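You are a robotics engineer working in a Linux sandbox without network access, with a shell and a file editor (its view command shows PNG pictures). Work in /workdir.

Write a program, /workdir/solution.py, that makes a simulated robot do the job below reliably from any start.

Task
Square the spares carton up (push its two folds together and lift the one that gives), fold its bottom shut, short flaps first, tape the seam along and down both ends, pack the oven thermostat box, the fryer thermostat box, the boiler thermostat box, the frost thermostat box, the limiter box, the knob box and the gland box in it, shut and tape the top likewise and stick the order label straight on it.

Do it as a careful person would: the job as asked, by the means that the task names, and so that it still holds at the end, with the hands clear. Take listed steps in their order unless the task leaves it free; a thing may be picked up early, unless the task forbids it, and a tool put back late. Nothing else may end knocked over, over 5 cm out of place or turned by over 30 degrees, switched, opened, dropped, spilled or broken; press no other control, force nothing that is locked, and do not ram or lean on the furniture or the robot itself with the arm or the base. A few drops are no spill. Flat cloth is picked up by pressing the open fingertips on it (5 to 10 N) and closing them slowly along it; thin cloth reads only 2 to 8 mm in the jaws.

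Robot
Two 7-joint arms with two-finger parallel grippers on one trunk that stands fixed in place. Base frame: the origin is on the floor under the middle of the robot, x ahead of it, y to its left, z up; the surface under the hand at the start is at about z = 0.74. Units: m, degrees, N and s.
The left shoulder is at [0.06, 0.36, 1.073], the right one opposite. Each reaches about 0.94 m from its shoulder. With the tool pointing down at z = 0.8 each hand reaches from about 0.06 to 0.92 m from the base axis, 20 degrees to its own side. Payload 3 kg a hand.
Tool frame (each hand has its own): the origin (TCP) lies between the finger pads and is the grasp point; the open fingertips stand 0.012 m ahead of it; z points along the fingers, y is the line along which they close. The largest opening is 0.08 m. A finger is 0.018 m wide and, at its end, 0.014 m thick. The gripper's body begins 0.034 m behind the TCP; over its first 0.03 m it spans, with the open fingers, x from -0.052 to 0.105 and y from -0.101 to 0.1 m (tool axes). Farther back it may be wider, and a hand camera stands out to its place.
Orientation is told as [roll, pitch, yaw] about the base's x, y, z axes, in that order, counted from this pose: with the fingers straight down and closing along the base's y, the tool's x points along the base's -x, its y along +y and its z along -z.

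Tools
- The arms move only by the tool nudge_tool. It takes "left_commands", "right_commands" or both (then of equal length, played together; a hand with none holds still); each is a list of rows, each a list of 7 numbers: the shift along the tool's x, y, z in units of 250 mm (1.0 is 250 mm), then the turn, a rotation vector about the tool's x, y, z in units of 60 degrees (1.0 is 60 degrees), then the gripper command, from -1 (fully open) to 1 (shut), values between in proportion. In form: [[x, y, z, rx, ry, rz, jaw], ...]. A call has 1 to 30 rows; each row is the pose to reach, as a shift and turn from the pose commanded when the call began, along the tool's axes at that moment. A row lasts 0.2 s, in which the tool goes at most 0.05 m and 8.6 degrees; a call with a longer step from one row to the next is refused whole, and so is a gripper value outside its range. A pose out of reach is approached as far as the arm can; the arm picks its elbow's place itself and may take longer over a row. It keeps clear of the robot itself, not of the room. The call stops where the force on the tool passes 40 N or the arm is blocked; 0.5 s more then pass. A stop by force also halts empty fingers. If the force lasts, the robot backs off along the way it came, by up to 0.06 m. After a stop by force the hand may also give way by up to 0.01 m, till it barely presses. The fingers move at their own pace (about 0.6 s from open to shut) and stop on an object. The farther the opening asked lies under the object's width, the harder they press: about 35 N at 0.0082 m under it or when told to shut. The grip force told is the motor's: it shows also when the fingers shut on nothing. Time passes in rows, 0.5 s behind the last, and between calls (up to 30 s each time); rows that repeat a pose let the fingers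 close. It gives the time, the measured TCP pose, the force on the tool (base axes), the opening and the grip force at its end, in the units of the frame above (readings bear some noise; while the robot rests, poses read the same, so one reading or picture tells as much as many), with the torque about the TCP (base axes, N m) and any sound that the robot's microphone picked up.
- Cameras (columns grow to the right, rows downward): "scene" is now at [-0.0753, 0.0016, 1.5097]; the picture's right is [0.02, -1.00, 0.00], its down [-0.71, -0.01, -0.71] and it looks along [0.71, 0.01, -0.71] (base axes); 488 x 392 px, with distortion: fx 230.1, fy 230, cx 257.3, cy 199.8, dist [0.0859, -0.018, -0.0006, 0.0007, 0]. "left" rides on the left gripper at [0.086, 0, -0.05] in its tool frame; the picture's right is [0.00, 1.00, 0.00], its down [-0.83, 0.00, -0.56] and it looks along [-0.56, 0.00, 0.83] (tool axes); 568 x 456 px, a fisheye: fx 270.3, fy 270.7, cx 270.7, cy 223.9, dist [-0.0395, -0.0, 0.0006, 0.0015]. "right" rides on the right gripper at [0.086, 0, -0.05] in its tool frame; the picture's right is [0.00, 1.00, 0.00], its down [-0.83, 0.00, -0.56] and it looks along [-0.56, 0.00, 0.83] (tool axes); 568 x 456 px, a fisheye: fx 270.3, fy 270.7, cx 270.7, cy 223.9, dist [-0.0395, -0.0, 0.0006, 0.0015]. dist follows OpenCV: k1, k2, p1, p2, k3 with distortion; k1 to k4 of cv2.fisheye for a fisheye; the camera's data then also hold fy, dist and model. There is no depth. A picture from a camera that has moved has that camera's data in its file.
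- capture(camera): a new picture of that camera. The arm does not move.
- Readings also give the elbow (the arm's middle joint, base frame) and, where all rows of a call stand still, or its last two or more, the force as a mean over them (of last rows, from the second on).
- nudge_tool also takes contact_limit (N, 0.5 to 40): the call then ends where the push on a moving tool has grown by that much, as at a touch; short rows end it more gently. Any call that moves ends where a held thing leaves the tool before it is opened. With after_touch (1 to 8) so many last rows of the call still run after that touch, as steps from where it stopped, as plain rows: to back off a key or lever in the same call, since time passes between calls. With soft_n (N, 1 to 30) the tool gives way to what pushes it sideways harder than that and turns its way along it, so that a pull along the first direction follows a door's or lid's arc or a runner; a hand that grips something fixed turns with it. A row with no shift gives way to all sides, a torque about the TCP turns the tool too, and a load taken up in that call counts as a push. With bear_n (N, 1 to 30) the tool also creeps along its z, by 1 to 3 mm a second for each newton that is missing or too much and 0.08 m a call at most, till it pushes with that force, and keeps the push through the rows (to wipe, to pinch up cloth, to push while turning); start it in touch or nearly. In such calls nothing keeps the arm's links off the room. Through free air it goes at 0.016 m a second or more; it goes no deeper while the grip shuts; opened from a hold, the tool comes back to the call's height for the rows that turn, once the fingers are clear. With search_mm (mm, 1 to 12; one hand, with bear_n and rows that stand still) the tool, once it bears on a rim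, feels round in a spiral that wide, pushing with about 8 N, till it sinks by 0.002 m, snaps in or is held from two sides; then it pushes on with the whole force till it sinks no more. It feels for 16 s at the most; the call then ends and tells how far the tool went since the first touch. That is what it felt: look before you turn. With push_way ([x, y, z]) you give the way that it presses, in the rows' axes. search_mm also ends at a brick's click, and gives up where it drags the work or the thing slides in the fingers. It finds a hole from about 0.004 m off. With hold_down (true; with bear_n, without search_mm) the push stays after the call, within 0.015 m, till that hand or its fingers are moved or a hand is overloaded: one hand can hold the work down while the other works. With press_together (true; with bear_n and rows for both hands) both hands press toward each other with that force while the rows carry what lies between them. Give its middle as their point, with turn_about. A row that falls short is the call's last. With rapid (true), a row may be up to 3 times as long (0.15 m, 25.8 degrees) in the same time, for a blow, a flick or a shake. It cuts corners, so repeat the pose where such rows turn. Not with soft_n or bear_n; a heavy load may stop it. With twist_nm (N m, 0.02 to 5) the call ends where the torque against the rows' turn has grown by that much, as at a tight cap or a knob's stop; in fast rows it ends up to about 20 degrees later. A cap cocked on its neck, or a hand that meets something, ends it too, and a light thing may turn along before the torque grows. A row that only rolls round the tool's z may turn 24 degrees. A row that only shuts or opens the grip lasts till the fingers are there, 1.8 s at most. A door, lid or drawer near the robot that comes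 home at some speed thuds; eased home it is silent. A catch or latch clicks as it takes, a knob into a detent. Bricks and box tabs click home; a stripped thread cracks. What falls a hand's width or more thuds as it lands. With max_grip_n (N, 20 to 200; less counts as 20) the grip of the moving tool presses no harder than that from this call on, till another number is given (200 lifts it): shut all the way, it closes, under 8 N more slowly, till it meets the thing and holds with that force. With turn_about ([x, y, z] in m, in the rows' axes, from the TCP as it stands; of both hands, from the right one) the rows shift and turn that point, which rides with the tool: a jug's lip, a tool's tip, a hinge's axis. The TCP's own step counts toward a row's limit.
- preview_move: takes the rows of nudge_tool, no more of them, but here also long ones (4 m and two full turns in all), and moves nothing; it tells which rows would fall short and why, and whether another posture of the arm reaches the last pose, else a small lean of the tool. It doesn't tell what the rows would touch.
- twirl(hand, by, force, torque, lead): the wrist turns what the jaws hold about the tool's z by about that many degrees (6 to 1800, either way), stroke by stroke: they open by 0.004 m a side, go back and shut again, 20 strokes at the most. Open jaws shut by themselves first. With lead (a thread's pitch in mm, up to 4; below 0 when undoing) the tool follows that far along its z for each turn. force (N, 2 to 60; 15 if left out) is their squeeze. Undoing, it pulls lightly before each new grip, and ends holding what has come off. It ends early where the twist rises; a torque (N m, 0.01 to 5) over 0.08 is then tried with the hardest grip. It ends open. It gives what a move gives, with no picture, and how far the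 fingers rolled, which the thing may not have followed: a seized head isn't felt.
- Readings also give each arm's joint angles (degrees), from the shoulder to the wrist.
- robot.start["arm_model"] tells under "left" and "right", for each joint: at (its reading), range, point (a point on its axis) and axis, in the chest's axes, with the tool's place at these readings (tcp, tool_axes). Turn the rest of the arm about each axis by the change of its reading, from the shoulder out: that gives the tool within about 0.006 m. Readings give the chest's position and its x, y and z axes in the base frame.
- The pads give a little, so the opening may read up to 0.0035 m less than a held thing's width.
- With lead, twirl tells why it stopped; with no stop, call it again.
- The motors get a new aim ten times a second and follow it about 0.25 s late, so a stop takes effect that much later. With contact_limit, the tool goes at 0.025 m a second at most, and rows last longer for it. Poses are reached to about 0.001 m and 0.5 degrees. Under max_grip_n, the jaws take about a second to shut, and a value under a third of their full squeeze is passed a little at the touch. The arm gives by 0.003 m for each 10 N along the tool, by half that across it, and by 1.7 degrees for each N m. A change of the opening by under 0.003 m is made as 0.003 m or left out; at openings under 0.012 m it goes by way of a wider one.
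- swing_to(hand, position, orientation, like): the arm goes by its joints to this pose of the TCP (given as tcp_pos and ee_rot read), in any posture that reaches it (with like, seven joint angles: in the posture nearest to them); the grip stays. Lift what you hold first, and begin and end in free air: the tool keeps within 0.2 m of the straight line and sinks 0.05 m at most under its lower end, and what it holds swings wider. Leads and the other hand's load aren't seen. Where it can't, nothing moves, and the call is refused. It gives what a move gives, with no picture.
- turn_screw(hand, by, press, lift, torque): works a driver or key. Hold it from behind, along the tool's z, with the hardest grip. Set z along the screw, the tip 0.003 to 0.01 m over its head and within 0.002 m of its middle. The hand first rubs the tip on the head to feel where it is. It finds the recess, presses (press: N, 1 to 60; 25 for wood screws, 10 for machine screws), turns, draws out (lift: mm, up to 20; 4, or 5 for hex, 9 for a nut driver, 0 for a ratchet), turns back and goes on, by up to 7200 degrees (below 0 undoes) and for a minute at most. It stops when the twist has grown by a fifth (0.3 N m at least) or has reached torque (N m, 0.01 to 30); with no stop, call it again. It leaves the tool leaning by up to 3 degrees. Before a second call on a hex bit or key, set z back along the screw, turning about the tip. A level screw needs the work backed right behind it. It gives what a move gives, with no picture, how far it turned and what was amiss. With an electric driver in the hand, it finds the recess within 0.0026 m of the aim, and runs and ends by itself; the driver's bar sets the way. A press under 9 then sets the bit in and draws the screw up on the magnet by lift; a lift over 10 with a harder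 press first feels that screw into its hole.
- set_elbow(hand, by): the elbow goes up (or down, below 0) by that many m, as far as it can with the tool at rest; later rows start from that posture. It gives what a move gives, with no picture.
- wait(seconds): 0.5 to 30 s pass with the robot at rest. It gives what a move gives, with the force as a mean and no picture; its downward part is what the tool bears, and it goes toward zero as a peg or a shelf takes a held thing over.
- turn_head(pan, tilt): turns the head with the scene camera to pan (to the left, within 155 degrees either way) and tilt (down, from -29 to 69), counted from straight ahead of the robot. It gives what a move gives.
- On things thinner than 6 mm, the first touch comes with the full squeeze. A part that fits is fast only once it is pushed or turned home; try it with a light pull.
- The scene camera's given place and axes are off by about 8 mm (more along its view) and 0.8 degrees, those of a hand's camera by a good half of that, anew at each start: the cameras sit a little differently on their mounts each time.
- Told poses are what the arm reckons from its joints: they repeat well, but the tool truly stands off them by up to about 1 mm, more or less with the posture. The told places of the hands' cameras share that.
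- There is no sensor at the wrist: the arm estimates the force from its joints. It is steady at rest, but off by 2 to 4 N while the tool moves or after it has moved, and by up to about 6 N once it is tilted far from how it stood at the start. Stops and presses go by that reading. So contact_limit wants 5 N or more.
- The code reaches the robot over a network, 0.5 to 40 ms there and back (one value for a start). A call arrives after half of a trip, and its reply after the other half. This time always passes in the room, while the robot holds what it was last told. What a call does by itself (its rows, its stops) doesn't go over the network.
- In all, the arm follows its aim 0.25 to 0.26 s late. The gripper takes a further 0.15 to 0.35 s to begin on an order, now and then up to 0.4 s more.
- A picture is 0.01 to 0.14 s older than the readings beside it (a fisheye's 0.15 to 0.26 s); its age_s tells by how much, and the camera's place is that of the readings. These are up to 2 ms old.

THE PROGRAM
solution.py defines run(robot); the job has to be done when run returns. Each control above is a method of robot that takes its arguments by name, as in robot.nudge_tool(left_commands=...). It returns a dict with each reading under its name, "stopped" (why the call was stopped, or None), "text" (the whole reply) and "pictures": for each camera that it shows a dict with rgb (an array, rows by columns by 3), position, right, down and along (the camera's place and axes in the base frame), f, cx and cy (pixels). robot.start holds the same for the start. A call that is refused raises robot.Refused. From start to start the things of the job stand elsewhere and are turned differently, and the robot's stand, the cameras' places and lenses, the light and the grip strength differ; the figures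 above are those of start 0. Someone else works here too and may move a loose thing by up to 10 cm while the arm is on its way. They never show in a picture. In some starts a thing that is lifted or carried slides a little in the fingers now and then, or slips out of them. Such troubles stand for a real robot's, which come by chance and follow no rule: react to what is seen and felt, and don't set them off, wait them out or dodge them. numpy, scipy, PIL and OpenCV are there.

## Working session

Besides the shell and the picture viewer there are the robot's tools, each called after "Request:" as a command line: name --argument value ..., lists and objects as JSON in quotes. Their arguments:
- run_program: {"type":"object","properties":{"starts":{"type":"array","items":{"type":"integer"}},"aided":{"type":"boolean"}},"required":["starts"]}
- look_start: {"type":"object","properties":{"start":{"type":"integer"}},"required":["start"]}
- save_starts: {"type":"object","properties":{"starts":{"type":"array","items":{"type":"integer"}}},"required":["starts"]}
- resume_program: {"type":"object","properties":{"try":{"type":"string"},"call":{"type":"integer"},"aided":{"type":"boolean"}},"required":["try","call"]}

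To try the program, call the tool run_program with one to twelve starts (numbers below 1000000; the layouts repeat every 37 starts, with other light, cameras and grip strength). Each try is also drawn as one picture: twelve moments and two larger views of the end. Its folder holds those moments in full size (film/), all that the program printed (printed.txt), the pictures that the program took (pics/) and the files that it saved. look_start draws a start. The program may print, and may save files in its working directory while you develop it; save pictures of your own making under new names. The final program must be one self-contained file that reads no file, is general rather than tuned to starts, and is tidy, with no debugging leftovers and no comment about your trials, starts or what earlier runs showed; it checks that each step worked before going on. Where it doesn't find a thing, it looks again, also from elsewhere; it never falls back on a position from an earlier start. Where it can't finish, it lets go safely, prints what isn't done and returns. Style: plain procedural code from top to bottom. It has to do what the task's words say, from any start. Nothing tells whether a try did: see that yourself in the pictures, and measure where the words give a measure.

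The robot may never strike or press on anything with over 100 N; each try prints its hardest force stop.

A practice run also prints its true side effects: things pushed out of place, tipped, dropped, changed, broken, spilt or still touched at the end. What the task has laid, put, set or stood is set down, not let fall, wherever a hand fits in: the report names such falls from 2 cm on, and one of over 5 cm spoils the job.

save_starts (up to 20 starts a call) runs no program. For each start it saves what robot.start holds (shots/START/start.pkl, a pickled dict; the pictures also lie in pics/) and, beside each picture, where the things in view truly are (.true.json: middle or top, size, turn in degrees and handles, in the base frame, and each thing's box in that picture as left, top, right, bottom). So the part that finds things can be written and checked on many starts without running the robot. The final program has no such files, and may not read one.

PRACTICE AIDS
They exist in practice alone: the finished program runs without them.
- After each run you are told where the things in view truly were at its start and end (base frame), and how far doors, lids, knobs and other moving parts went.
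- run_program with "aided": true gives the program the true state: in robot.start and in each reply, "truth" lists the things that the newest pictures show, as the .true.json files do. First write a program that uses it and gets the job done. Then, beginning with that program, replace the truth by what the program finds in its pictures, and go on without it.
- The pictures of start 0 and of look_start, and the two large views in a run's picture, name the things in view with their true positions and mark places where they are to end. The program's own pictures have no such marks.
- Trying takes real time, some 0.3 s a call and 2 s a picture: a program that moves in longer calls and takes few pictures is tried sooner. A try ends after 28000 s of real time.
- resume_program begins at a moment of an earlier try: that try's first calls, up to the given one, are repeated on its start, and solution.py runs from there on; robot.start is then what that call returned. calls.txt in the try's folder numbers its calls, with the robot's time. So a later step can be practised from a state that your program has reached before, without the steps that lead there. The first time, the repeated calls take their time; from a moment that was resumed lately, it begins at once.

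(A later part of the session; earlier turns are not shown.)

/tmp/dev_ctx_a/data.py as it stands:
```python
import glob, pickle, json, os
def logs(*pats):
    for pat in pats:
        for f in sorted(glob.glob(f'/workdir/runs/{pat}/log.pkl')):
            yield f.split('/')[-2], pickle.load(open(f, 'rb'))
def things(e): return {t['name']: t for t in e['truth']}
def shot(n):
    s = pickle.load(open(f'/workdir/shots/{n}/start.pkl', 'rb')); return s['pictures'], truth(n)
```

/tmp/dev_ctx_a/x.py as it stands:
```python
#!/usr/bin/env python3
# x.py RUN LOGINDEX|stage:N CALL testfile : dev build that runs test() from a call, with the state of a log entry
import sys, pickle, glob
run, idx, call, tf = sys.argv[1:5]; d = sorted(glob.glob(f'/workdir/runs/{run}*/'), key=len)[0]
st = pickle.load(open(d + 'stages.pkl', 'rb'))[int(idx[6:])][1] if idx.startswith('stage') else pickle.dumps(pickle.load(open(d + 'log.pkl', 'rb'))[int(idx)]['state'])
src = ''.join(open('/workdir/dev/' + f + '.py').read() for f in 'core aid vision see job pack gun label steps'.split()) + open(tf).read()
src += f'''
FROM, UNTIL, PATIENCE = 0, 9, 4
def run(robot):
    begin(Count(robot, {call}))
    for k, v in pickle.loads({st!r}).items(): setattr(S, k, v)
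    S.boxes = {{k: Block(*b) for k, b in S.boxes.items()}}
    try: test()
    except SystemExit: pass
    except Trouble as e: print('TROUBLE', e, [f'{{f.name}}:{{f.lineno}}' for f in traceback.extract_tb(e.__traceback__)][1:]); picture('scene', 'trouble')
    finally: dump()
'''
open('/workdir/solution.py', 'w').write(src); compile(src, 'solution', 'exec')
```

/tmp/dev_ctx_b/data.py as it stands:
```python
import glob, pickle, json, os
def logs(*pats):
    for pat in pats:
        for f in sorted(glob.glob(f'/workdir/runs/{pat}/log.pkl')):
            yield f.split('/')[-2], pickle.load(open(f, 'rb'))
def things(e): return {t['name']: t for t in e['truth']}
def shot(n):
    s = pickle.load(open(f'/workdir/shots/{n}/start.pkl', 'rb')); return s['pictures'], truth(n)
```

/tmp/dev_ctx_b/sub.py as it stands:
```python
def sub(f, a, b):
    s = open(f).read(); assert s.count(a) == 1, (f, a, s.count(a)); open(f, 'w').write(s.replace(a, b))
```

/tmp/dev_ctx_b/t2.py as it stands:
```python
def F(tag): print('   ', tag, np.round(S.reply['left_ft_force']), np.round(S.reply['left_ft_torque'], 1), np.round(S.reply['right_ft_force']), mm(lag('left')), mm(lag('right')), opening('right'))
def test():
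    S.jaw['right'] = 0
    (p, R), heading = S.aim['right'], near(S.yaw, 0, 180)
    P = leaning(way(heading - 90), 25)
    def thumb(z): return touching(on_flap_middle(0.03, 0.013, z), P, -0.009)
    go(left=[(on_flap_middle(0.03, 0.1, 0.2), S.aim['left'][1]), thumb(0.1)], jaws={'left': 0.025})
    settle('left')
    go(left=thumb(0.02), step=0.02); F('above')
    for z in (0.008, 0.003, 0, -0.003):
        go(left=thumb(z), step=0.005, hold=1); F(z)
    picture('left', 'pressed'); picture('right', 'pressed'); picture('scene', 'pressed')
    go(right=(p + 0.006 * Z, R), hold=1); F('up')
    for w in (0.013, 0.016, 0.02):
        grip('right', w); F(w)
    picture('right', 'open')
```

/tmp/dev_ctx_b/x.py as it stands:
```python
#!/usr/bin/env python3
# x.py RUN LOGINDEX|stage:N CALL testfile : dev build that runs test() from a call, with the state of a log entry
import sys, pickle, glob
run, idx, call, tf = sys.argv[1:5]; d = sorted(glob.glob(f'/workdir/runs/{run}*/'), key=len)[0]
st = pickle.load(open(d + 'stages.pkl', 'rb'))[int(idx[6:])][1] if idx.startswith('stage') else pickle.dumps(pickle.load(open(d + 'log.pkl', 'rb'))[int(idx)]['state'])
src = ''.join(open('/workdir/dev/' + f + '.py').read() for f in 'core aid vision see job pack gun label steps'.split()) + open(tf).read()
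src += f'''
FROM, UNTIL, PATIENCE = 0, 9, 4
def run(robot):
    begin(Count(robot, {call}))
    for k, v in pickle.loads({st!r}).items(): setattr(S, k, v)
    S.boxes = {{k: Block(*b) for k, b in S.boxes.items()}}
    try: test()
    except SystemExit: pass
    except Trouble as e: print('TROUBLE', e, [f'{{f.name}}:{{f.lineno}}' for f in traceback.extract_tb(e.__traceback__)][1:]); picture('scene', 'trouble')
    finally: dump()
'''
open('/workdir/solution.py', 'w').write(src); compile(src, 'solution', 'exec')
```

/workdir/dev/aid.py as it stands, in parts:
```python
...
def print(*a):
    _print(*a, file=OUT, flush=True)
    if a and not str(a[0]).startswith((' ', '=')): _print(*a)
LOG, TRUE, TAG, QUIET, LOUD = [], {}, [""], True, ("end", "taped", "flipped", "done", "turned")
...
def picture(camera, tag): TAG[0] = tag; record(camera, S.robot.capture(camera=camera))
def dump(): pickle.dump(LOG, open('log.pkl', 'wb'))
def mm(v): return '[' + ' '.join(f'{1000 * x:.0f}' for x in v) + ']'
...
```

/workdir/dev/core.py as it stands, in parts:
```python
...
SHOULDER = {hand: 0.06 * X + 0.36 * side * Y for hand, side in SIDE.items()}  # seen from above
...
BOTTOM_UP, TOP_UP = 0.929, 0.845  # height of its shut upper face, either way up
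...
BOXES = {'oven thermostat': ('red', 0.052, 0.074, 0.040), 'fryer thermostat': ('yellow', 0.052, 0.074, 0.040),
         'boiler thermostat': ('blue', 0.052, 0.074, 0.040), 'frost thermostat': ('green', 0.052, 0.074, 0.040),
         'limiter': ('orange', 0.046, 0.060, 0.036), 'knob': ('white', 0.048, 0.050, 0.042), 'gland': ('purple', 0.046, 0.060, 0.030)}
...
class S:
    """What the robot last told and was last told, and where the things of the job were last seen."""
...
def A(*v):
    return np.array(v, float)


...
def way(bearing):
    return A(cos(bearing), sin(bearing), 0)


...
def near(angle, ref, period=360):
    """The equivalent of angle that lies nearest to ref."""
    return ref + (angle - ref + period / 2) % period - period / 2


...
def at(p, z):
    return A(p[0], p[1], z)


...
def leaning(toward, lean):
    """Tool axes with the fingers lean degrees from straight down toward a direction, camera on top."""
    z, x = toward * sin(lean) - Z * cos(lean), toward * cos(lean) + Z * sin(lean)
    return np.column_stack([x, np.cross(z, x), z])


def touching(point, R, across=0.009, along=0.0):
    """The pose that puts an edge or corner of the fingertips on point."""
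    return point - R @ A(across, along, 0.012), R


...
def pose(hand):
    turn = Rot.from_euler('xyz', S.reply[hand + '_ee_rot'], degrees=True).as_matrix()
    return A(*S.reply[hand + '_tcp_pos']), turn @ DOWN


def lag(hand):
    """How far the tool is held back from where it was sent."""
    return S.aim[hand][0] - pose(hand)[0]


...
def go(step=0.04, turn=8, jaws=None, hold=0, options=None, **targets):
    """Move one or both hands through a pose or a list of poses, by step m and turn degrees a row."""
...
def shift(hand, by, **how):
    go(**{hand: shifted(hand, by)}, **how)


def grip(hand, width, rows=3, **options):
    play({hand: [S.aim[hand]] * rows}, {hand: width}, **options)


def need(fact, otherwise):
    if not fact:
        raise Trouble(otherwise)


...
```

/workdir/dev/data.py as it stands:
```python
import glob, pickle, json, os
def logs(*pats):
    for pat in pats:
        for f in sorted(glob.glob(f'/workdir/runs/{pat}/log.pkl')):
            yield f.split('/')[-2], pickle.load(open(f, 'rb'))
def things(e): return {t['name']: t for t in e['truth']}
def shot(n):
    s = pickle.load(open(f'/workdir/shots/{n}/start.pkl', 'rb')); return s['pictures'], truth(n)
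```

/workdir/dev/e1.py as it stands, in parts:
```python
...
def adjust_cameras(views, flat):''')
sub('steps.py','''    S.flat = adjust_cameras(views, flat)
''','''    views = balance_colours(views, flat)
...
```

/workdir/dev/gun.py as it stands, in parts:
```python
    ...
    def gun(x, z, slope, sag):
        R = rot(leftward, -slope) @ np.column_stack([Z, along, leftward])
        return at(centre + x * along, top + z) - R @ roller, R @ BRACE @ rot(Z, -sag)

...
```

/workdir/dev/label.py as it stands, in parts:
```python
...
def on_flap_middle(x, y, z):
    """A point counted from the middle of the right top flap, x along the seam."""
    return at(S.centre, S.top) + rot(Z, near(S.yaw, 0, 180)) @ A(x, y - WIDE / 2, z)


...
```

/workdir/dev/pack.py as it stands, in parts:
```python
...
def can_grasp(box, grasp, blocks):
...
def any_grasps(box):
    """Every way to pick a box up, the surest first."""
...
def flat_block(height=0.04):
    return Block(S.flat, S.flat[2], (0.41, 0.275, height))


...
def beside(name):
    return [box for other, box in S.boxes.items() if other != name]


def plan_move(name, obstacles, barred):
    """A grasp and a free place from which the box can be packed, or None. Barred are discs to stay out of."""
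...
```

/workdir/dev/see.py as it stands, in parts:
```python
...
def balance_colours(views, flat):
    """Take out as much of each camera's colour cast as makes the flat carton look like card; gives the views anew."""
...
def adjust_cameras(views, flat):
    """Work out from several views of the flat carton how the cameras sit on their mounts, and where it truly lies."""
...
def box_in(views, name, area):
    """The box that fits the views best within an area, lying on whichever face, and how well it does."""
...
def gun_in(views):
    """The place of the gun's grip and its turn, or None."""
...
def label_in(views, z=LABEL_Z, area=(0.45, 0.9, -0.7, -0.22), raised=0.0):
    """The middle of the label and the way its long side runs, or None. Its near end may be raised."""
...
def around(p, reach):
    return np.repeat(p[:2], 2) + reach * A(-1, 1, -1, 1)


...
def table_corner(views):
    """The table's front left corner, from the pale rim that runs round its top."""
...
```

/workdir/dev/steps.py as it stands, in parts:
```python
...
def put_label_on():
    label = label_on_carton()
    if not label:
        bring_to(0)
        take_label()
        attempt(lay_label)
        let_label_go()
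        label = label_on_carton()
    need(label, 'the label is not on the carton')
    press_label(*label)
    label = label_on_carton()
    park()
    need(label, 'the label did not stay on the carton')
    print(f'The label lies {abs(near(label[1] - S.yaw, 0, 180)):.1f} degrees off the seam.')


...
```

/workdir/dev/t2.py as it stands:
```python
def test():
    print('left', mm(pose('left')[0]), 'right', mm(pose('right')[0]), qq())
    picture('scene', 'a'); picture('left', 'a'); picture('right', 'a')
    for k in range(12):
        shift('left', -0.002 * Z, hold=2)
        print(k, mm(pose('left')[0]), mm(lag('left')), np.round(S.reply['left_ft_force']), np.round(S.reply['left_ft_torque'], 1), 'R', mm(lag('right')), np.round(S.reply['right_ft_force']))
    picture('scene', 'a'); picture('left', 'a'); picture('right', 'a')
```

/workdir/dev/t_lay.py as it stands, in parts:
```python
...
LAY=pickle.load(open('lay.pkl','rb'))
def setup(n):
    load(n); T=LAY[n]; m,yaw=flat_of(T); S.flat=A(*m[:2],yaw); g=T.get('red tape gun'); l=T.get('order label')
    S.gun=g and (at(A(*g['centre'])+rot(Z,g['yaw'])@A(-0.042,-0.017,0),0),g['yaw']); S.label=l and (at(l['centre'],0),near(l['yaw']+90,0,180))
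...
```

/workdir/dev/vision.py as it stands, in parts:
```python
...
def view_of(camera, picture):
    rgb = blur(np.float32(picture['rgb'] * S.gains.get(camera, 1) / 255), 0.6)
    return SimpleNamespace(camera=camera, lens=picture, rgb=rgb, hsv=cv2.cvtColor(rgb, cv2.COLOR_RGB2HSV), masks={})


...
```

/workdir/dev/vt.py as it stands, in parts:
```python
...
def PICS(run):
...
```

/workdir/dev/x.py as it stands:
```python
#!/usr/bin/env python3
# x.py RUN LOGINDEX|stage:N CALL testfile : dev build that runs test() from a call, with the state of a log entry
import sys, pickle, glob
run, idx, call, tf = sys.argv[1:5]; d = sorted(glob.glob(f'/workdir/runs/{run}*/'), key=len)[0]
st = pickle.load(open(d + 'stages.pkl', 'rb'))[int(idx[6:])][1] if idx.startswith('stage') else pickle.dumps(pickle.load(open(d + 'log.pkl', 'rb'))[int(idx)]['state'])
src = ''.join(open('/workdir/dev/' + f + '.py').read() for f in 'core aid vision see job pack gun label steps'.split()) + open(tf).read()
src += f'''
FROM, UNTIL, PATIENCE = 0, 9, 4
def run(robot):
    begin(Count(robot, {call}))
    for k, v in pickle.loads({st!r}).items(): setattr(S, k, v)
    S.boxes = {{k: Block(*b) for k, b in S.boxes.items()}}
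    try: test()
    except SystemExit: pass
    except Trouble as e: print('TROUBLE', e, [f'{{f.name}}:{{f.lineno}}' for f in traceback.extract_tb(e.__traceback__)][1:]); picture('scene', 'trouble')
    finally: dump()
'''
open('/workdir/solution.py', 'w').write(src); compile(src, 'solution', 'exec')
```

View /workdir/view/a.png

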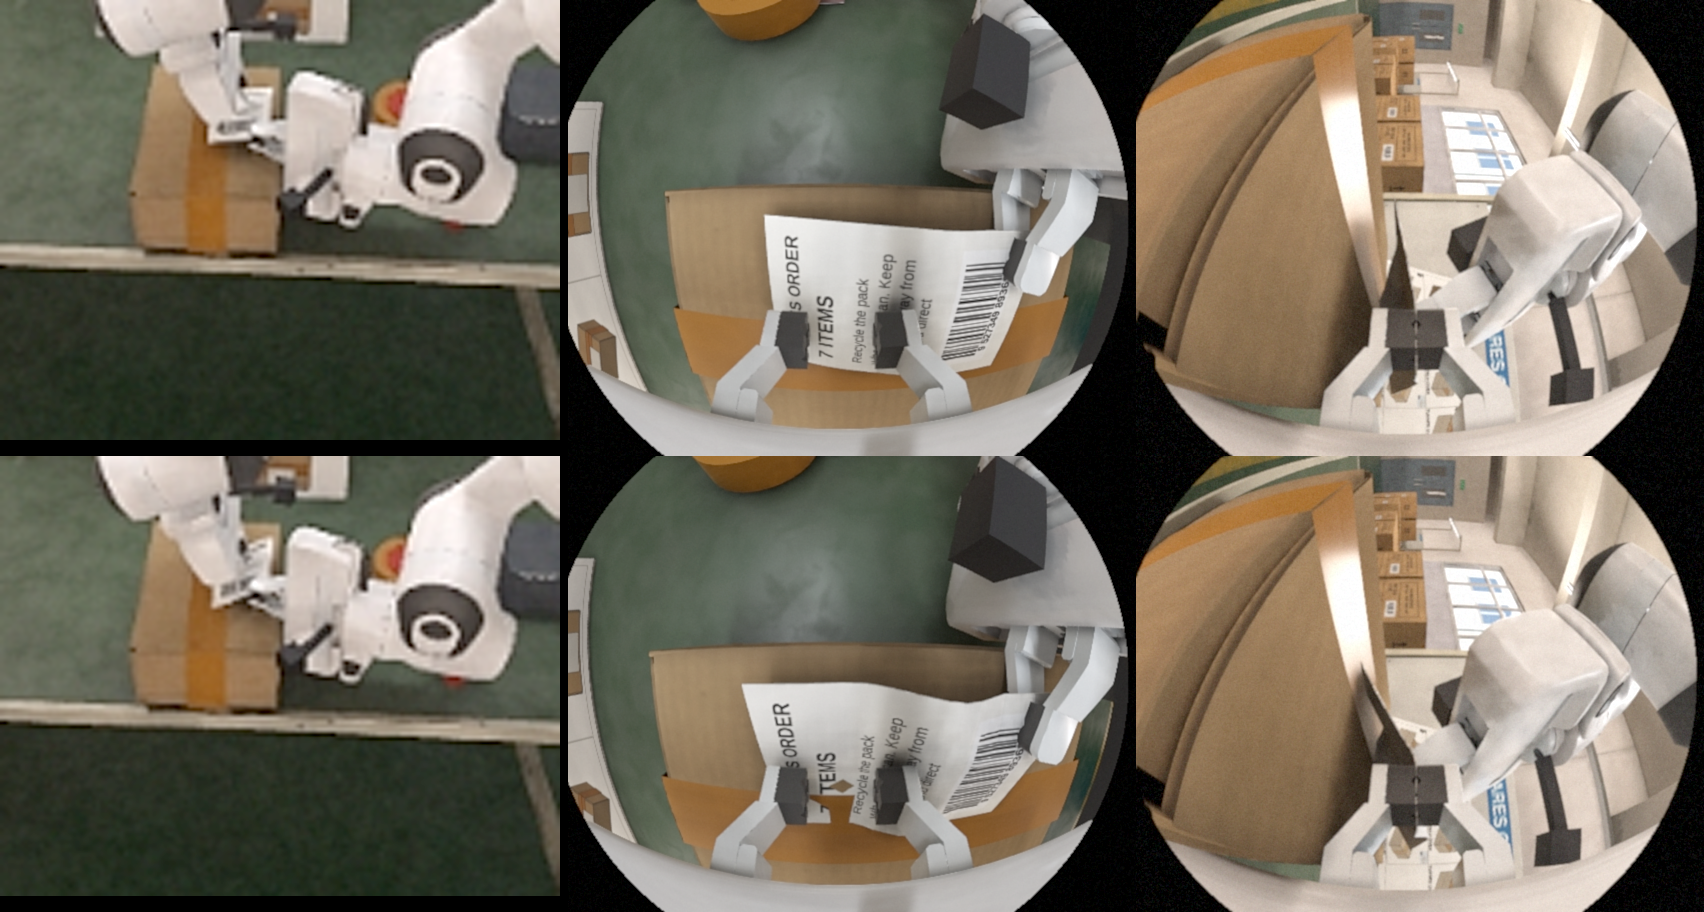

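```bash
cd /workdir/dev; cat > t3.py <<'E'
def lb(tag):
    TRUE.clear(); picture('left', tag); t = TRUE.get('order label') or {}
    print('  ', tag, mm(pose('left')[0]), mm(lag('left')), np.round(S.reply['left_ft_force']), 'R', mm(pose('right')[0]), mm(lag('right')), np.round(S.reply['right_ft_force']), t.get('centre'), t.get('yaw'), t.get('tilt'), t.get('foot_top_z'))
def test():
    S.centre, S.yaw, S.top = A(0.635, 0.0705, 0), 0, TOP_UP
    S.jaw['right'] = 0
    (p, R), heading = S.aim['right'], 0
    P = leaning(way(heading - 90), 25)
    def thumb(z, x=XX):
        return touching(on_flap_middle(x, 0.013, z), P, -0.009)
    def press():
        with suppress(Trouble):
            go(left=thumb(-0.003), step=0.005, hold=1, options={'contact_limit': 10} if LIMIT else None)
    go(left=thumb(0.02), jaws={'left': JAW}, hold=3)
    press()
    lb('pressed')
    grip('right', 0.013)
    lb('ajar')
    go(right=(p + 0.006 * Z, R), jaws={'right': 0.02}, hold=3)
    lb('open')
    if LIMIT: press(); lb('again')
    go(right=(p + 0.008 * Z - 0.036 * R[:, 2], R), step=0.004)
    lb('out')
    go(right=[(p + up * Z - back * R[:, 2], R) for up, back in ((0.04, 0.06), (0.14, 0.16))], step=0.03)
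    shift('left', 0.03 * Z, step=0.01)
    lb('end')
E
(cat t3.py; echo "XX, JAW, LIMIT = 0.03, 0.025, True") > t2.py; ./x.py 134_start311 5 594 t2.py
```

```text
(no output)
```

Request:
resume_program --try "135_start416" --call 594 --aided true

```text
start 416: the program ran to its end; ended at 1167 s after 14 calls; force stops 0; side effects: none; picture: runs/137_start416/film.png
truly, at the start (base frame, m): oven thermostat box middle [0.585, 0.365, 0.76], turned -88.0 degrees; spares carton inside top [0.64, 0.17, 0.828], turned -90.0 degrees; fryer thermostat box middle [0.874, 0.353, 0.76], turned 77.0 degrees; boiler thermostat box middle [0.817, 0.541, 0.76], turned -103.0 degrees; frost thermostat box middle [0.67, 0.356, 0.76], turned 0.0 degrees; limiter box middle [0.746, 0.362, 0.758], turned -169.0 degrees; knob box middle [0.66, 0.555, 0.761], turned -121.0 degrees; gland box middle [0.878, 0.272, 0.755], turned 179.0 degrees; order label middle [0.725, -0.385, 0.815], turned -90.0 degrees; spares carton back wall middle [0.685, 0.0, 0.752], turned to 178.0 degrees (shut 90.0, open 0.0); spares carton back bottom flap middle [0.591, 0.0, 0.752], turned to 0.0 degrees (shut 90.0, open 0.0); spares carton back top flap middle [0.779, 0.0, 0.752], turned to 0.0 degrees (shut 90.0, open 0.0); spares carton front bottom flap middle [0.591, 0.17, 0.742], turned to 0.0 degrees (shut 90.0, open 0.0); spares carton left wall middle [0.685, 0.205, 0.749], turned to 2.0 degrees (shut 90.0, open 0.0); spares carton left bottom flap middle [0.595, 0.205, 0.749], turned to 0.0 degrees (shut 90.0, open 0.0); spares carton front top flap middle [0.779, 0.17, 0.742], turned to 0.0 degrees (shut 90.0, open 0.0)
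truly, at the end (base frame, m): spares carton middle [0.635, 0.159, 0.792], turned 0.0 degrees; order label middle [0.639, 0.03, 0.846], turned -93.0 degrees; spares carton back top flap middle [0.636, 0.029, 0.843], turned to 90.1 degrees (shut 90.0, open 0.0); spares carton right top flap middle [0.714, 0.073, 0.839], turned to 89.9 degrees (shut 90.0, open 0.0); spares carton front top flap middle [0.635, 0.116, 0.843], turned to 90.2 degrees (shut 90.0, open 0.0); spares carton back wall middle [0.636, -0.015, 0.792], turned to 90.1 degrees (shut 90.0, open 0.0); spares carton left top flap middle [0.557, 0.072, 0.839], turned to 89.9 degrees (shut 90.0, open 0.0); spares carton right wall middle [0.758, 0.073, 0.792], turned to 89.9 degrees (shut 90.0, open 0.0); spares carton left wall middle [0.514, 0.072, 0.792], turned to 89.9 degrees (shut 90.0, open 0.0); red tape gun middle [0.703, -0.217, 0.769], turned 2.0 degrees; carton leaflet middle [1.049, 0.08, 0.873], turned -90.0 degrees; label feeder middle [0.751, -0.385, 0.777], turned -90.0 degrees
truly, parts that move: spares carton back wall turns from 90 (shut) to 0 (open) degrees: 178 at the start, 90.1 to 178 on the way, 90.1 at the end; spares carton back bottom flap turns from 90 (shut) to 0 (open) degrees: 0 at the start, 0 to 90 on the way, 90 at the end; spares carton back top flap turns from 90 (shut) to 0 (open) degrees: 0 at the start, 0 to 90.2 on the way, 90.1 at the end; spares carton front bottom flap turns from 90 (shut) to 0 (open) degrees: 0 at the start, 0 to 0 on the way, 0 at the end; spares carton left wall turns from 90 (shut) to 0 (open) degrees: 2 at the start, 2 to 89.9 on the way, 89.9 at the end; spares carton left bottom flap turns from 90 (shut) to 0 (open) degrees: 0 at the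 start, 0 to 89.7 on the way, 89.7 at the end; spares carton front top flap turns from 90 (shut) to 0 (open) degrees: 0 at the start, 0 to 90.2 on the way, 90.2 at the end; spares carton right top flap turns from 90 (shut) to 0 (open) degrees: 90 at the start, 89.9 to 90 on the way, 89.9 at the end
```

```bash
cd /workdir/dev; cat $(ls -d ../runs/* | tail -1)/log.txt
```

```text
   pressed [665 38 868] [0 0 0] [ 1. -1.  0.] R [590 8 870] [0 -0 0] [1. 2. 3.] [0.639, 0.032, 0.862] -90.0 34 [0.845, 0.88]
   ajar [665 38 868] [0 -0 0] [ 2. -1. -2.] R [591 9 876] [-1 -1 -5] [-0.  2. 17.] [0.641, 0.032, 0.863] -93.0 17 [0.845, 0.881]
   open [665 38 868] [0 -0 0] [ 2.  0. -2.] R [591 8 879] [-1 -0 -3] [ 1.  1. 11.] [0.642, 0.031, 0.863] -92.0 17 [0.845, 0.881]
   again [664 38 860] [0 0 0] [ 1. -1.  0.] R [591 8 880] [-1 0 -4] [0. 1. 5.] [0.648, 0.03, 0.861] -93.0 0 [0.845, 0.878]
   out [665 38 860] [-0 -0 0] [ 1. -1.  0.] R [581 -26 882] [-1 -0 -3] [1. 1. 3.] [0.639, 0.03, 0.846] -93.0 0 [0.845, 0.847]
   end [665 38 890] [-0 -0 1] [-0.  0. -2.] R [544 -144 1015] [-1 -1 -4] [2. 3. 4.] [0.639, 0.03, 0.846] -93.0 0 [0.845, 0.847]
```

```bash
cd /workdir/runs; grep -h "label lies" 1[1-3]*/printed.txt | awk '{print $4}' | sort -n | tr '\n' ' '; echo; grep -h "FINAL" 1[1-3]*/log.txt | awk '{print $3,$4,$5,$6}' | tr '\n' ';'; echo; grep -c "laid" 1[1-3]*/log.txt | awk -F: '$2>0{print $2}' | sort | uniq -c; grep -h "laid" 134*/log.txt 124*/log.txt| tr '\n' ';'
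```

```text
0.0 0.0 0.1 0.1 0.1 0.1 0.1 0.2 0.2 0.2 0.2 0.3 0.4 0.4 0.4 0.4 0.5 0.5 0.5 0.5 0.5 0.5 0.6 0.6 0.6 0.6 0.6 0.7 0.7 0.7 0.8 0.8 0.8 0.8 0.8 0.8 0.8 0.8 0.9 0.9 0.9 1.0 1.0 1.0 1.0 1.0 1.0 1.1 1.1 1.1 1.1 1.1 1.1 1.1 1.1 1.1 1.1 1.2 1.2 1.2 1.3 1.3 1.3 1.3 1.3 1.3 1.3 1.3 1.3 1.4 1.4 1.4 1.5 1.5 1.5 1.5 1.5 1.6 1.6 1.6 1.7 1.7 1.7 1.8 2.0 2.0 2.0 2.0 2.2 2.2 2.5 2.7 8.3 
[4 -44 845] 1.0;[-3 -38 845] 0.0;[-2 -43 845] 0.0;[0 -41 845] 2.0;[-0 -41 845] 1.0;[1 -40 845] 1.0;[-0 -42 845] 1.0;[1 -44 845] 2.0;[-2 -43 845] 1.0;[1 -45 845] -1.0;[1 -41 845] 1.0;[3 -43 845] 2.0;[1 -48 845] 2.0;[1 -44 845] 0.0;[2 -43 845] 2.0;[3 -43 845] 1.0;[3 -43 845] 1.0;[1 -43 845] 1.0;[1 -44 845] 2.0;[1 -42 845] 1.0;[2 -43 845] 2.0;[4 -43 845] 1.0;[-1 -41 845] 1.0;[1 -42 845] 0.0;[-0 -43 845] 1.0;[0 -42 845] 1.0;[-1 -45 845] 1.0;[1 -42 845] 2.0;[-1 -41 845] -1.0;[1 -43 845] 1.0;[-1 -44 845] 1.0;[-0 -45 845] 1.0;[-1 -44 845] 2.0;[1 -39 845] 0.0;[1 -40 845] 0.0;[-1 -43 845] 1.0;[-0 -40 845] 1.0;[1 -44 845] 0.0;[1 -40 845] 1.0;[-1 -39 845] 1.0;[1 -49 845] 2.0;[3 -48 845] 0.0;[-1 -43 845] 1.0;[1 -42 845] 0.0;[1 -43 845] 1.0;[-2 -45 845] 1.0;[1 -39 845] -1.0;[-0 -41 845] 2.0;[1 -44 845] 1.0;[-0 -42 845] 2.0;[-4 -41 845] 1.0;[-1 -44 845] 0.0;[-2 -41 845] 2.0;[1 -45 845] 1.0;[3 -42 845] 1.0;[1 -45 845] 1.0;[1 -45 845] 1.0;[1 -41 845] 2.0;[1 -44 845] 0.0;[1 -40 845] 1.0;[-0 -41 845] 1.0;[1 -44 845] 1.0;[-0 -43 845] 1.0;
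     61 1
      1 2
      3 4
      1 6
   laid [-2 -2 -845] -0.2;   laid [-2 -5 -845] -0.7;   laid [-1 -0 -845] 0.1;   laid [-0 -1 -845] -0.6;   laid [-1 -2 -845] -0.0;   laid [-1 -1 -845] 0.8;   laid [-1 -2 -845] -0.2;   laid [1 2 -845] 0.5;   laid [-1 2 -845] 0.2;   laid [-0 -1 -845] -0.1;   laid [-4 -2 -845] -0.3;   laid [-1 -5 -845] -0.5;   laid [-2 0 -845] 0.0;   laid [1 0 -845] -1.0;   laid [-2 -2 -845] -0.3;   laid [-2 -2 -845] 0.1;   laid [2 3 -845] -0.7;   laid [-1 1 -845] -0.3;   laid [-1 -2 -845] 0.3;   laid [-2 1 -845] 0.5;   laid [-3 0 -845] 1.0;   laid [-2 -1 -845] -0.3;   laid [-2 2 -845] 1.0;
```

```bash
cd /workdir/runs; for f in $(grep -c "laid" 09[5-9]*/log.txt 1[0-3]*/log.txt | awk -F: '$2>1{print $1}'); do echo $f $(grep -h "pinch \|laid\|FINAL\|label:" $f | sed 's/-845//; s/troubles.*//' | cut -c1-60| tr '\n' ';'); done; grep -h laid 1[1-3]*/log.txt | awk '{gsub(/[][]/,""); print $2,$3,$5}' | python3 -c "
import sys,numpy as np
a=np.loadtxt(sys.stdin); print(np.percentile(a,[0,5,50,95,100],axis=0))"
cd ../dev; cat > /tmp/a.py <<'E'
exec(open('/workdir/dev/vt.py').read())
P=dict(PICS('135_start416'))
S.top=TOP_UP
for n in (638,641): print(label_in([P[n]], S.top + 0.006, around(A(0.638,0.033,0), 0.08), 0.016))
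E
python3 /tmp/a.py
```

```text
098_start11/log.txt laid [-7 -1 ] 0.2; laid [-0 -0 ] -0.3; FINAL label [4 -42 845] 3.0 0 ;
098_start12/log.txt laid [-5 -4 ] -0.6; laid [-0 -0 ] -0.1; FINAL label [5 -41 845] 2.0 0 ;
098_start13/log.txt laid [-5 -2 ] -0.6; laid [-0 0 ] -0.4; FINAL label [3 -42 845] 2.0 0 ;
098_start15/log.txt laid [-6 -2 ] 0.1; laid [-1 -0 ] -0.1; FINAL label [3 -45 845] 2.0 0 ;
098_start6/log.txt laid [-6 -2 ] -0.3; laid [0 -0 ] 0.2; FINAL label [4 -43 845] 2.0 0 ;
110_start42/log.txt laid [34 -0 ] 0.8; laid [-34 2 ] -0.7;lay_label: the label is not in the fingers; laid [35 0 ] 0.5; laid [-35 1 ] -0.0;lay_label: the label is not in the fingers;lay_label: the label is not in the fingers; TROUBLE call 567 t 1053 ['put_label_on:1619', 'take_label;
110_start65/log.txt laid [35 1 ] -0.3; laid [-34 1 ] -0.2; laid [34 0 ] -0.1; laid [-34 0 ] -0.5; FINAL label [0 -41 845] 2.0 0 ;
110_start66/log.txt laid [37 -0 ] -0.1; laid [-35 2 ] -0.1;lay_label: the label is not in the fingers;lay_label: the label is not in the fingers; laid [37 -1 ] -0.4; laid [-35 2 ] -0.2;lay_label: the label is not in the fingers;
110_start67/log.txt laid [36 -2 ] -0.2; laid [-35 1 ] -0.3;lay_label: the label is not in the fingers; laid [36 -2 ] -0.3; laid [-34 0 ] -0.2;lay_label: the label is not in the fingers; laid [36 -1 ] -0.2; laid [-34 1 ] -0.3;lay_label: the label is not in the fingers; TROUBLE call 541 t 1005 ['put_label_on:1619', 'take_label;
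134_start323/log.txt pinch 75; laid [-2 -5 ] -0.7; laid [-1 -0 ] 0.1; FINAL label [3 -42 845] 1.0 0 ;
[[-35.   -5.   -1.1]
 [-34.   -2.   -0.8]
 [ -1.    0.   -0.2]
 [ 36.    2.    0.8]
 [ 37.    3.    1.5]]
(array([0.634, 0.03 , 0.   ]), np.float64(-1.5222298342518599))
(array([0.639, 0.033, 0.   ]), np.float64(-1.47958186424205))
```

```bash
cd /workdir/dev; python3 - <<'E'
s=open('t3.py').read()
a=s.index("    def press():"); b=s.index("    go(right=(p + 0.008")
s=s[:a]+'''    for z in (0.009, 0.005, 0.001, -0.003):
        if lag('left')[2] > -0.003:
            go(left=thumb(z), step=0.005, hold=1)
            print(z, mm(lag('left')), np.round(S.reply['left_ft_force']))
    lb('pressed')
    grip('right', 0.013)
    lb('ajar')
    go(right=(p + 0.006 * Z, R), jaws={'right': 0.02}, hold=3)
    lb('open')
    go(left=thumb(-0.003), step=0.005, hold=1)
    lb('again')
'''+s[b:]
open('t2.py','w').write(s+"XX = 0.03\n")
E
./x.py 134_start311 5 594 t2.py
```

```text
(no output)
```

Request:
resume_program --try "135_start416" --call 594 --aided true

```text
start 416: the program ran to its end; ended at 1166 s after 14 calls; force stops 0; side effects: none; picture: runs/138_start416/film.png
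truly, at the start (base frame, m): oven thermostat box middle [0.585, 0.365, 0.76], turned -88.0 degrees; spares carton inside top [0.64, 0.17, 0.828], turned -90.0 degrees; fryer thermostat box middle [0.874, 0.353, 0.76], turned 77.0 degrees; boiler thermostat box middle [0.817, 0.541, 0.76], turned -103.0 degrees; frost thermostat box middle [0.67, 0.356, 0.76], turned 0.0 degrees; limiter box middle [0.746, 0.362, 0.758], turned -169.0 degrees; knob box middle [0.66, 0.555, 0.761], turned -121.0 degrees; gland box middle [0.878, 0.272, 0.755], turned 179.0 degrees; order label middle [0.725, -0.385, 0.815], turned -90.0 degrees; spares carton back wall middle [0.685, 0.0, 0.752], turned to 178.0 degrees (shut 90.0, open 0.0); spares carton back bottom flap middle [0.591, 0.0, 0.752], turned to 0.0 degrees (shut 90.0, open 0.0); spares carton back top flap middle [0.779, 0.0, 0.752], turned to 0.0 degrees (shut 90.0, open 0.0); spares carton front bottom flap middle [0.591, 0.17, 0.742], turned to 0.0 degrees (shut 90.0, open 0.0); spares carton left wall middle [0.685, 0.205, 0.749], turned to 2.0 degrees (shut 90.0, open 0.0); spares carton left bottom flap middle [0.595, 0.205, 0.749], turned to 0.0 degrees (shut 90.0, open 0.0); spares carton front top flap middle [0.779, 0.17, 0.742], turned to 0.0 degrees (shut 90.0, open 0.0)
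truly, at the end (base frame, m): spares carton middle [0.635, 0.159, 0.792], turned 0.0 degrees; order label middle [0.639, 0.028, 0.845], turned -90.0 degrees; spares carton back top flap middle [0.636, 0.029, 0.843], turned to 90.2 degrees (shut 90.0, open 0.0); spares carton right top flap middle [0.714, 0.073, 0.839], turned to 89.9 degrees (shut 90.0, open 0.0); spares carton front top flap middle [0.635, 0.116, 0.843], turned to 90.2 degrees (shut 90.0, open 0.0); spares carton back wall middle [0.636, -0.014, 0.792], turned to 90.1 degrees (shut 90.0, open 0.0); spares carton left top flap middle [0.557, 0.072, 0.839], turned to 89.9 degrees (shut 90.0, open 0.0); spares carton right wall middle [0.757, 0.073, 0.792], turned to 89.9 degrees (shut 90.0, open 0.0); spares carton left wall middle [0.514, 0.072, 0.792], turned to 89.9 degrees (shut 90.0, open 0.0); red tape gun middle [0.703, -0.217, 0.769], turned 2.0 degrees; carton leaflet middle [1.049, 0.08, 0.873], turned -90.0 degrees; label feeder middle [0.751, -0.385, 0.777], turned -90.0 degrees
truly, parts that move: spares carton back wall turns from 90 (shut) to 0 (open) degrees: 178 at the start, 90.1 to 178 on the way, 90.1 at the end; spares carton back bottom flap turns from 90 (shut) to 0 (open) degrees: 0 at the start, 0 to 90 on the way, 90 at the end; spares carton back top flap turns from 90 (shut) to 0 (open) degrees: 0 at the start, 0 to 90.2 on the way, 90.2 at the end; spares carton front bottom flap turns from 90 (shut) to 0 (open) degrees: 0 at the start, 0 to 0 on the way, 0 at the end; spares carton left wall turns from 90 (shut) to 0 (open) degrees: 2 at the start, 2 to 89.9 on the way, 89.9 at the end; spares carton left bottom flap turns from 90 (shut) to 0 (open) degrees: 0 at the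 start, 0 to 89.7 on the way, 89.7 at the end; spares carton front top flap turns from 90 (shut) to 0 (open) degrees: 0 at the start, 0 to 90.2 on the way, 90.2 at the end; spares carton right top flap turns from 90 (shut) to 0 (open) degrees: 90 at the start, 89.9 to 90 on the way, 89.9 at the end
0.009 [-0 0 -0] [ 1. -1.  3.]
0.005 [0 0 -3] [ 1. -3.  8.]
```

```bash
cd /workdir/dev; cat $(ls -d ../runs/* | tail -1)/log.txt
```

```text
0.009 [-0 0 -0] [ 1. -1.  3.]
0.005 [0 0 -3] [ 1. -3.  8.]
   pressed [665 38 868] [0 0 -3] [ 1. -3.  8.] R [590 8 870] [0 -0 0] [ 1.  0. 11.] [0.64, 0.032, 0.862] -90.0 34 [0.845, 0.88]
   ajar [665 38 864] [0 -0 1] [ 1. -1. -2.] R [590 8 876] [0 -1 -5] [-1.  0. 18.] [0.641, 0.033, 0.863] -91.0 19 [0.845, 0.882]
   open [665 38 864] [0 -0 1] [ 1. -3. -2.] R [590 8 879] [-0 -1 -3] [-2. -1. 19.] [0.642, 0.033, 0.865] -92.0 18 [0.845, 0.884]
   again [665 38 860] [-0 0 -4] [-4. -1.  9.] R [590 8 879] [-0 -1 -3] [-1. -1. 19.] [0.642, 0.034, 0.866] -90.0 24 [0.845, 0.887]
   out [665 38 860] [-0 0 -4] [-4. -1.  9.] R [580 -26 875] [-0 -0 3] [0. 2. 3.] [0.638, 0.029, 0.849] -90.0 9 [0.845, 0.854]
   end [665 38 886] [0 -0 1] [-1. -1. -2.] R [543 -146 1007] [0 1 4] [3. 2. 3.] [0.639, 0.028, 0.845] -90.0 1 [0.845, 0.846]
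```

```bash
cd /workdir/dev; mkdir -p old/135; cp core.py vision.py see.py job.py pack.py gun.py label.py steps.py old/135/; PYTHONPATH=. python3 - <<'E'
from sub import sub
import inspect; print(inspect.getsource(sub))
sub('label.py', """    go(left=thumb(-0.003), step=0.005, hold=1)
    lb('pressed')  #DEV
    grip('right', 0.013)
    go(right=(p + 0.006 * Z, R), jaws={'right': 0.02}, hold=3)
""", """    for z in (0.009, 0.005, 0.001, -0.003):
        if lag('left')[2] > -0.003:  # a bowed label meets the fingertips early, and gives only when the jaws open
            go(left=thumb(z), step=0.005, hold=1)
    print('   pressed', mm(lag('left')), mm(lag('right')), round(1000 * (pose('left')[0] - thumb(0)[0])[2]))  #DEV
    grip('right', 0.013)
    go(right=(p + 0.006 * Z, R), jaws={'right': 0.02}, hold=3)
    go(left=thumb(-0.003), step=0.005, hold=1)
""")
sub('steps.py', """    print(f'The label lies {abs(near(label[1] - S.yaw, 0, 180)):.1f} degrees off the seam.')
""", """    askew = abs(near(label[1] - S.yaw, 0, 180))
    print(f'The label lies {askew:.1f} degrees off the seam.')
    need(askew < 5, 'the label is not straight')
""")
E
cat > /tmp/a.py <<'E'
__name__='x'
exec(open('/workdir/dev/t_lay.py').read())
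n=419%37; setup(n); T=LAY[n]
P=PICS('135_start419'); V_=[v for k,v in P if 49<=k<=85]
flat=S.flat.copy(); V_=balance_colours(V_,flat); S.flat=adjust_cameras(V_,flat); S.corner=table_corner(V_); print(S.flat,S.corner)
S.gun=gun_in(V_[-1:]); S.spot = A(0.635, max(-0.01, S.gun[0][1] + 0.31), 0)
D=dict(P); v=view_of('left',D[92].lens)
for name in BOXES:
    sh,b=box_in([v],name,(0.44,0.97,-0.2,0.64)); S.boxes[name]=b; print(name,round(sh,2),b)
pickle.dump((S.flat,S.corner,S.gun,S.spot,{k:tuple(b) for k,b in S.boxes.items()}),open('/tmp/s419.pkl','wb'))
obstacles, barred = [flat_block(0.016)], [(S.spot, 0.265), (at(S.flat, 0) - 0.205 * way(S.flat[2]), 0.09)]
t0=time.time(); print(plan_move('boiler thermostat',obstacles,barred),time.time()-t0)
b=S.boxes['boiler thermostat']
print([tuple(g) for g in any_grasps(b) if can_grasp(b,g,beside('boiler thermostat')+obstacles)])
E
python3 /tmp/a.py
```

```text
def sub(f, a, b):
    s = open(f).read(); assert s.count(a) == 1, (f, a, s.count(a)); open(f, 'w').write(s.replace(a, b))

[  0.653  -0.026 -69.129] [0.505 0.59  0.   ]
oven thermostat 0.82 Block(centre=array([0.63 , 0.293, 0.   ]), yaw=np.float64(34.26915085274551), size=(0.052, 0.074, 0.04))
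fryer thermostat 1.0 Block(centre=array([0.892, 0.163, 0.   ]), yaw=np.float64(52.9873885307412), size=(0.052, 0.074, 0.04))
boiler thermostat 1.0 Block(centre=array([ 0.893, -0.073,  0.   ]), yaw=np.float64(-14.30427414932047), size=(0.052, 0.074, 0.04))
frost thermostat 0.95 Block(centre=array([0.613, 0.443, 0.   ]), yaw=np.float64(-20.574246938610077), size=(0.052, 0.074, 0.04))
limiter 0.75 Block(centre=array([0.75 , 0.455, 0.   ]), yaw=np.float64(78.30695484297485), size=(0.046, 0.06, 0.036))
knob 0.96 Block(centre=array([0.761, 0.235, 0.   ]), yaw=np.float64(24.36034387095711), size=(0.048, 0.05, 0.042))
gland 0.9 Block(centre=array([0.924, 0.362, 0.   ]), yaw=np.float64(114.06335844827197), size=(0.046, 0.06, 0.03))
None 4.957008123397827
[('right', 180, -56, 0, 0.008, 0), ('right', 180, -56, 0, 0.004, 0), ('right', 180, -45, 0, 0.018, -0.011), ('right', 180, -45, 0, 0.008, -0.011), ('right', 180, -45, 0, 0.004, -0.011), ('right', 180, -45, 0, 0.018, -0.02), ('right', 180, -45, 0, 0.008, -0.02), ('right', 180, -45, 0, 0.004, -0.02)]
```

```bash
cd /workdir/dev; cat t_far.py; echo ------; head -40 t_stress.py; cat > /tmp/a.py <<'E'
__name__='x'
exec(open('/workdir/dev/t_lay.py').read())
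for n in range(37):
    T=LAY[n]
    far=[(k[:6],t['centre'][:2],t['yaw']) for k,t in T.items() if k.endswith(' box') and (np.linalg.norm(at(t['centre'],0)-SHOULDER['left'])>0.84 or t['centre'][1]<0.12)]
    print(n,len([k for k in T if k.endswith(' box')]),far)
E
python3 /tmp/a.py
```

```text
import sys
exec(open('/workdir/dev/vt.py').read())
from multiprocessing import Pool
if len(sys.argv)>1: exec(open(sys.argv[1]).read())
def one(n):
    T=pickle.load(open('lay.pkl','rb'))[n]; rng=np.random.default_rng(n); out=[]
    m,yaw=flat_of(T); S.flat=A(*m[:2],yaw); S.top=None; S.corner=A(0.43,0.6,0)
    B={k:Block(at(T[k+' box']['centre'],0),T[k+' box']['yaw'],BOXES[k][1:]) for k in BOXES if k+' box' in T}
    for k,b in B.items():
        for _ in range(6):
            for _ in range(50):
                c=b.centre+rng.uniform(0.06,0.1)*way(rng.uniform(0,360)); nb=b._replace(centre=c,yaw=b.yaw+rng.normal(0,5))
                pts=block(c,nb.yaw,A(*nb.size))[4:]*A(1,1,0)+0.76*Z
                if clearance(np.vstack([pts,at(c,0.76)]),[x for j,x in B.items() if j!=k]+[flat_block()])>0.005 and 0.47<c[0]<1.02 and c[1]<0.56: break
            d=min(np.linalg.norm(c[:2]-(0.06,s)) for s in (0.36,-0.36))
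            if d<0.8: out.append((n,k,d,True,c)); continue
            S.boxes={**B,k:nb}
            ok=any(can_grasp(nb,g,[x for j,x in B.items() if j!=k and min(np.linalg.norm(x.centre[:2]-(0.06,s)) for s in (0.36,-0.36))>0.8]+[flat_block(0.016)]) for g in any_grasps(nb))
            out.append((n,k,d,ok,c))
    return out
with Pool(2) as P: R=sum(P.map(one,range(0,37,2)),[])
d=np.array([r[2] for r in R]); ok=np.array([r[3] for r in R]); print(len(R),1-ok.mean())
for a in np.arange(0.8,1.0,0.01):
    s=(d>=a)&(d<a+0.01); print(f'{a:.2f}',s.sum(),(~ok[s]).sum(),end=' | ')
------
# t_stress.py SIGMA SEED RUNS... : all detections under other casts, exposure, blur and grain
import sys
exec(open('/workdir/dev/t_c2.py').read())
from multiprocessing import Pool
import zlib
cv2.setNumThreads(1); SIG,SEED=float(sys.argv[1]),int(sys.argv[2])
def spoil(run,L):
    rng=np.random.default_rng(zlib.crc32(run.encode())+SEED)
    K={c:(np.exp(SIG*(rng.normal(0,0.04,3)+rng.normal(0,0.16))),np.exp(SIG*rng.normal(0,0.08)),SIG*abs(rng.normal(0,0.5)),SIG*abs(rng.normal(0,2.5))) for c in('scene','left','right')}
    for e in L:
        g,gam,bl,no=K[e['cam']]; x=(e['pic']['rgb']/255.)**gam*g*255
        if bl>0.2: x=cv2.GaussianBlur(x,(0,0),bl)
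        e['pic']['rgb']=np.clip(x+rng.normal(0,no+1e-9,x.shape),0,255).astype(np.uint8)
    return K
def one(f):
    global fit, pose
    run,L=f.split('/')[-2],pickle.load(open(f,'rb')); K=spoil(run,L); R=[]; T0={}
    for e in L[:12]: T0.update(things(e))
    S.gains={}; S.mounts={}; m,yaw=flat_of(T0); fl=flat_carton_in([view_of('scene',L[0]['pic'])])
    R.append(('flat',0,fl is not None and np.linalg.norm(fl[:2]-m[:2])<0.04,''))
    vs=[view_of(e['cam'],e['pic']) for e in L[:14] if e['tag']=='look_over'][:9]
    vs=balance_colours(vs,A(*m[:2]+0.01,yaw)); gains=dict(S.gains)
    try: r=adjust_cameras(vs,A(*m[:2]+0.01,yaw+1)); R.append(('cams',0,np.linalg.norm(r[:2]-m[:2])<0.004,''))
    except Trouble: R.append(('cams',0,False,''))
    mounts=dict(S.mounts); c=table_corner(vs); c0=L[20]['state']['corner']; R.append(('corner',0,np.abs(c-c0).max()<0.012,mm(c-c0)))
    def W(e): V(e); S.gains=gains; S.mounts=mounts or S.mounts; return view_of(e['cam'],e['pic'])
    nb=0
    for i,e in enumerate(L[:-1]):
        if e['state']['flat'] is None: continue
        T=things(e); tag=e['tag']
        if tag=='square_up' and e['cam']=='left':
            s=fit([W(e),W(L[i+1])],flat_carton,S.flat,A(0.01,0.01,3),0.01); R.append(('folds',i,s.share>0.27 and np.linalg.norm(s.values[:2]-S.flat[:2])<0.012,f'{s.share:.2f}'))
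        elif tag in('find_gun','take_label'):
            v=W(e); t=T.get('red tape gun')
            if t and tag=='find_gun' and t['tilt']<5:
                g=gun_in([v]); R.append(('gun',i,bool(g) and np.linalg.norm(g[0][:2]-(A(*t['centre'])+rot(Z,t['yaw'])@A(-0.042,-0.017,0))[:2])<0.005 and abs(g[1]-t['yaw'])<2.5,str(bool(g))))
            t=T.get('order label')
            if t and tag=='take_label':
                g=label_in([v]); R.append(('label',i,bool(g) and np.linalg.norm(g[0][:2]-t['centre'][:2])<0.006,str(bool(g))))
        elif tag in('lay_label','label_on_carton'):
0 7 []
1 7 []
2 7 []
3 7 [('boiler', [0.757, 0.014], 98.0)]
4 7 [('knob b', [0.911, 0.407], 136.0)]
5 7 [('boiler', [0.841, 0.105], 126.0), ('limite', [0.909, 0.337], 97.0), ('knob b', [0.897, 0.27], -177.0)]
6 7 []
7 7 [('limite', [0.868, 0.119], 18.0), ('knob b', [0.854, 0.034], -57.0)]
8 7 []
9 7 []
10 7 [('fryer ', [0.81, 0.037], -81.0)]
11 7 [('limite', [0.904, 0.247], -15.0), ('gland ', [0.831, 0.076], -51.0)]
12 7 [('fryer ', [0.892, 0.162], 52.0), ('boiler', [0.891, -0.073], -14.0), ('gland ', [0.93, 0.363], -66.0)]
13 7 [('fryer ', [0.893, 0.214], 37.0)]
14 7 [('boiler', [0.886, 0.128], 83.0)]
15 7 [('knob b', [0.907, 0.304], 151.0)]
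16 7 [('fryer ', [0.85, -0.021], -145.0)]
17 7 []
18 7 [('gland ', [0.918, 0.384], 2.0)]
19 7 []
20 7 []
21 7 [('boiler', [0.914, 0.342], -83.0)]
22 7 []
23 7 []
24 7 [('knob b', [0.889, 0.196], -29.0), ('gland ', [0.897, 0.112], 140.0)]
25 7 []
26 7 [('fryer ', [0.832, 0.061], 147.0)]
27 7 []
28 7 [('gland ', [0.856, 0.065], 20.0)]
29 7 [('boiler', [0.837, 0.078], -173.0)]
30 7 []
31 7 []
32 7 []
33 7 [('gland ', [0.784, 0.107], -94.0)]
34 7 []
35 7 [('fryer ', [0.836, -0.003], -151.0)]
36 7 []
```

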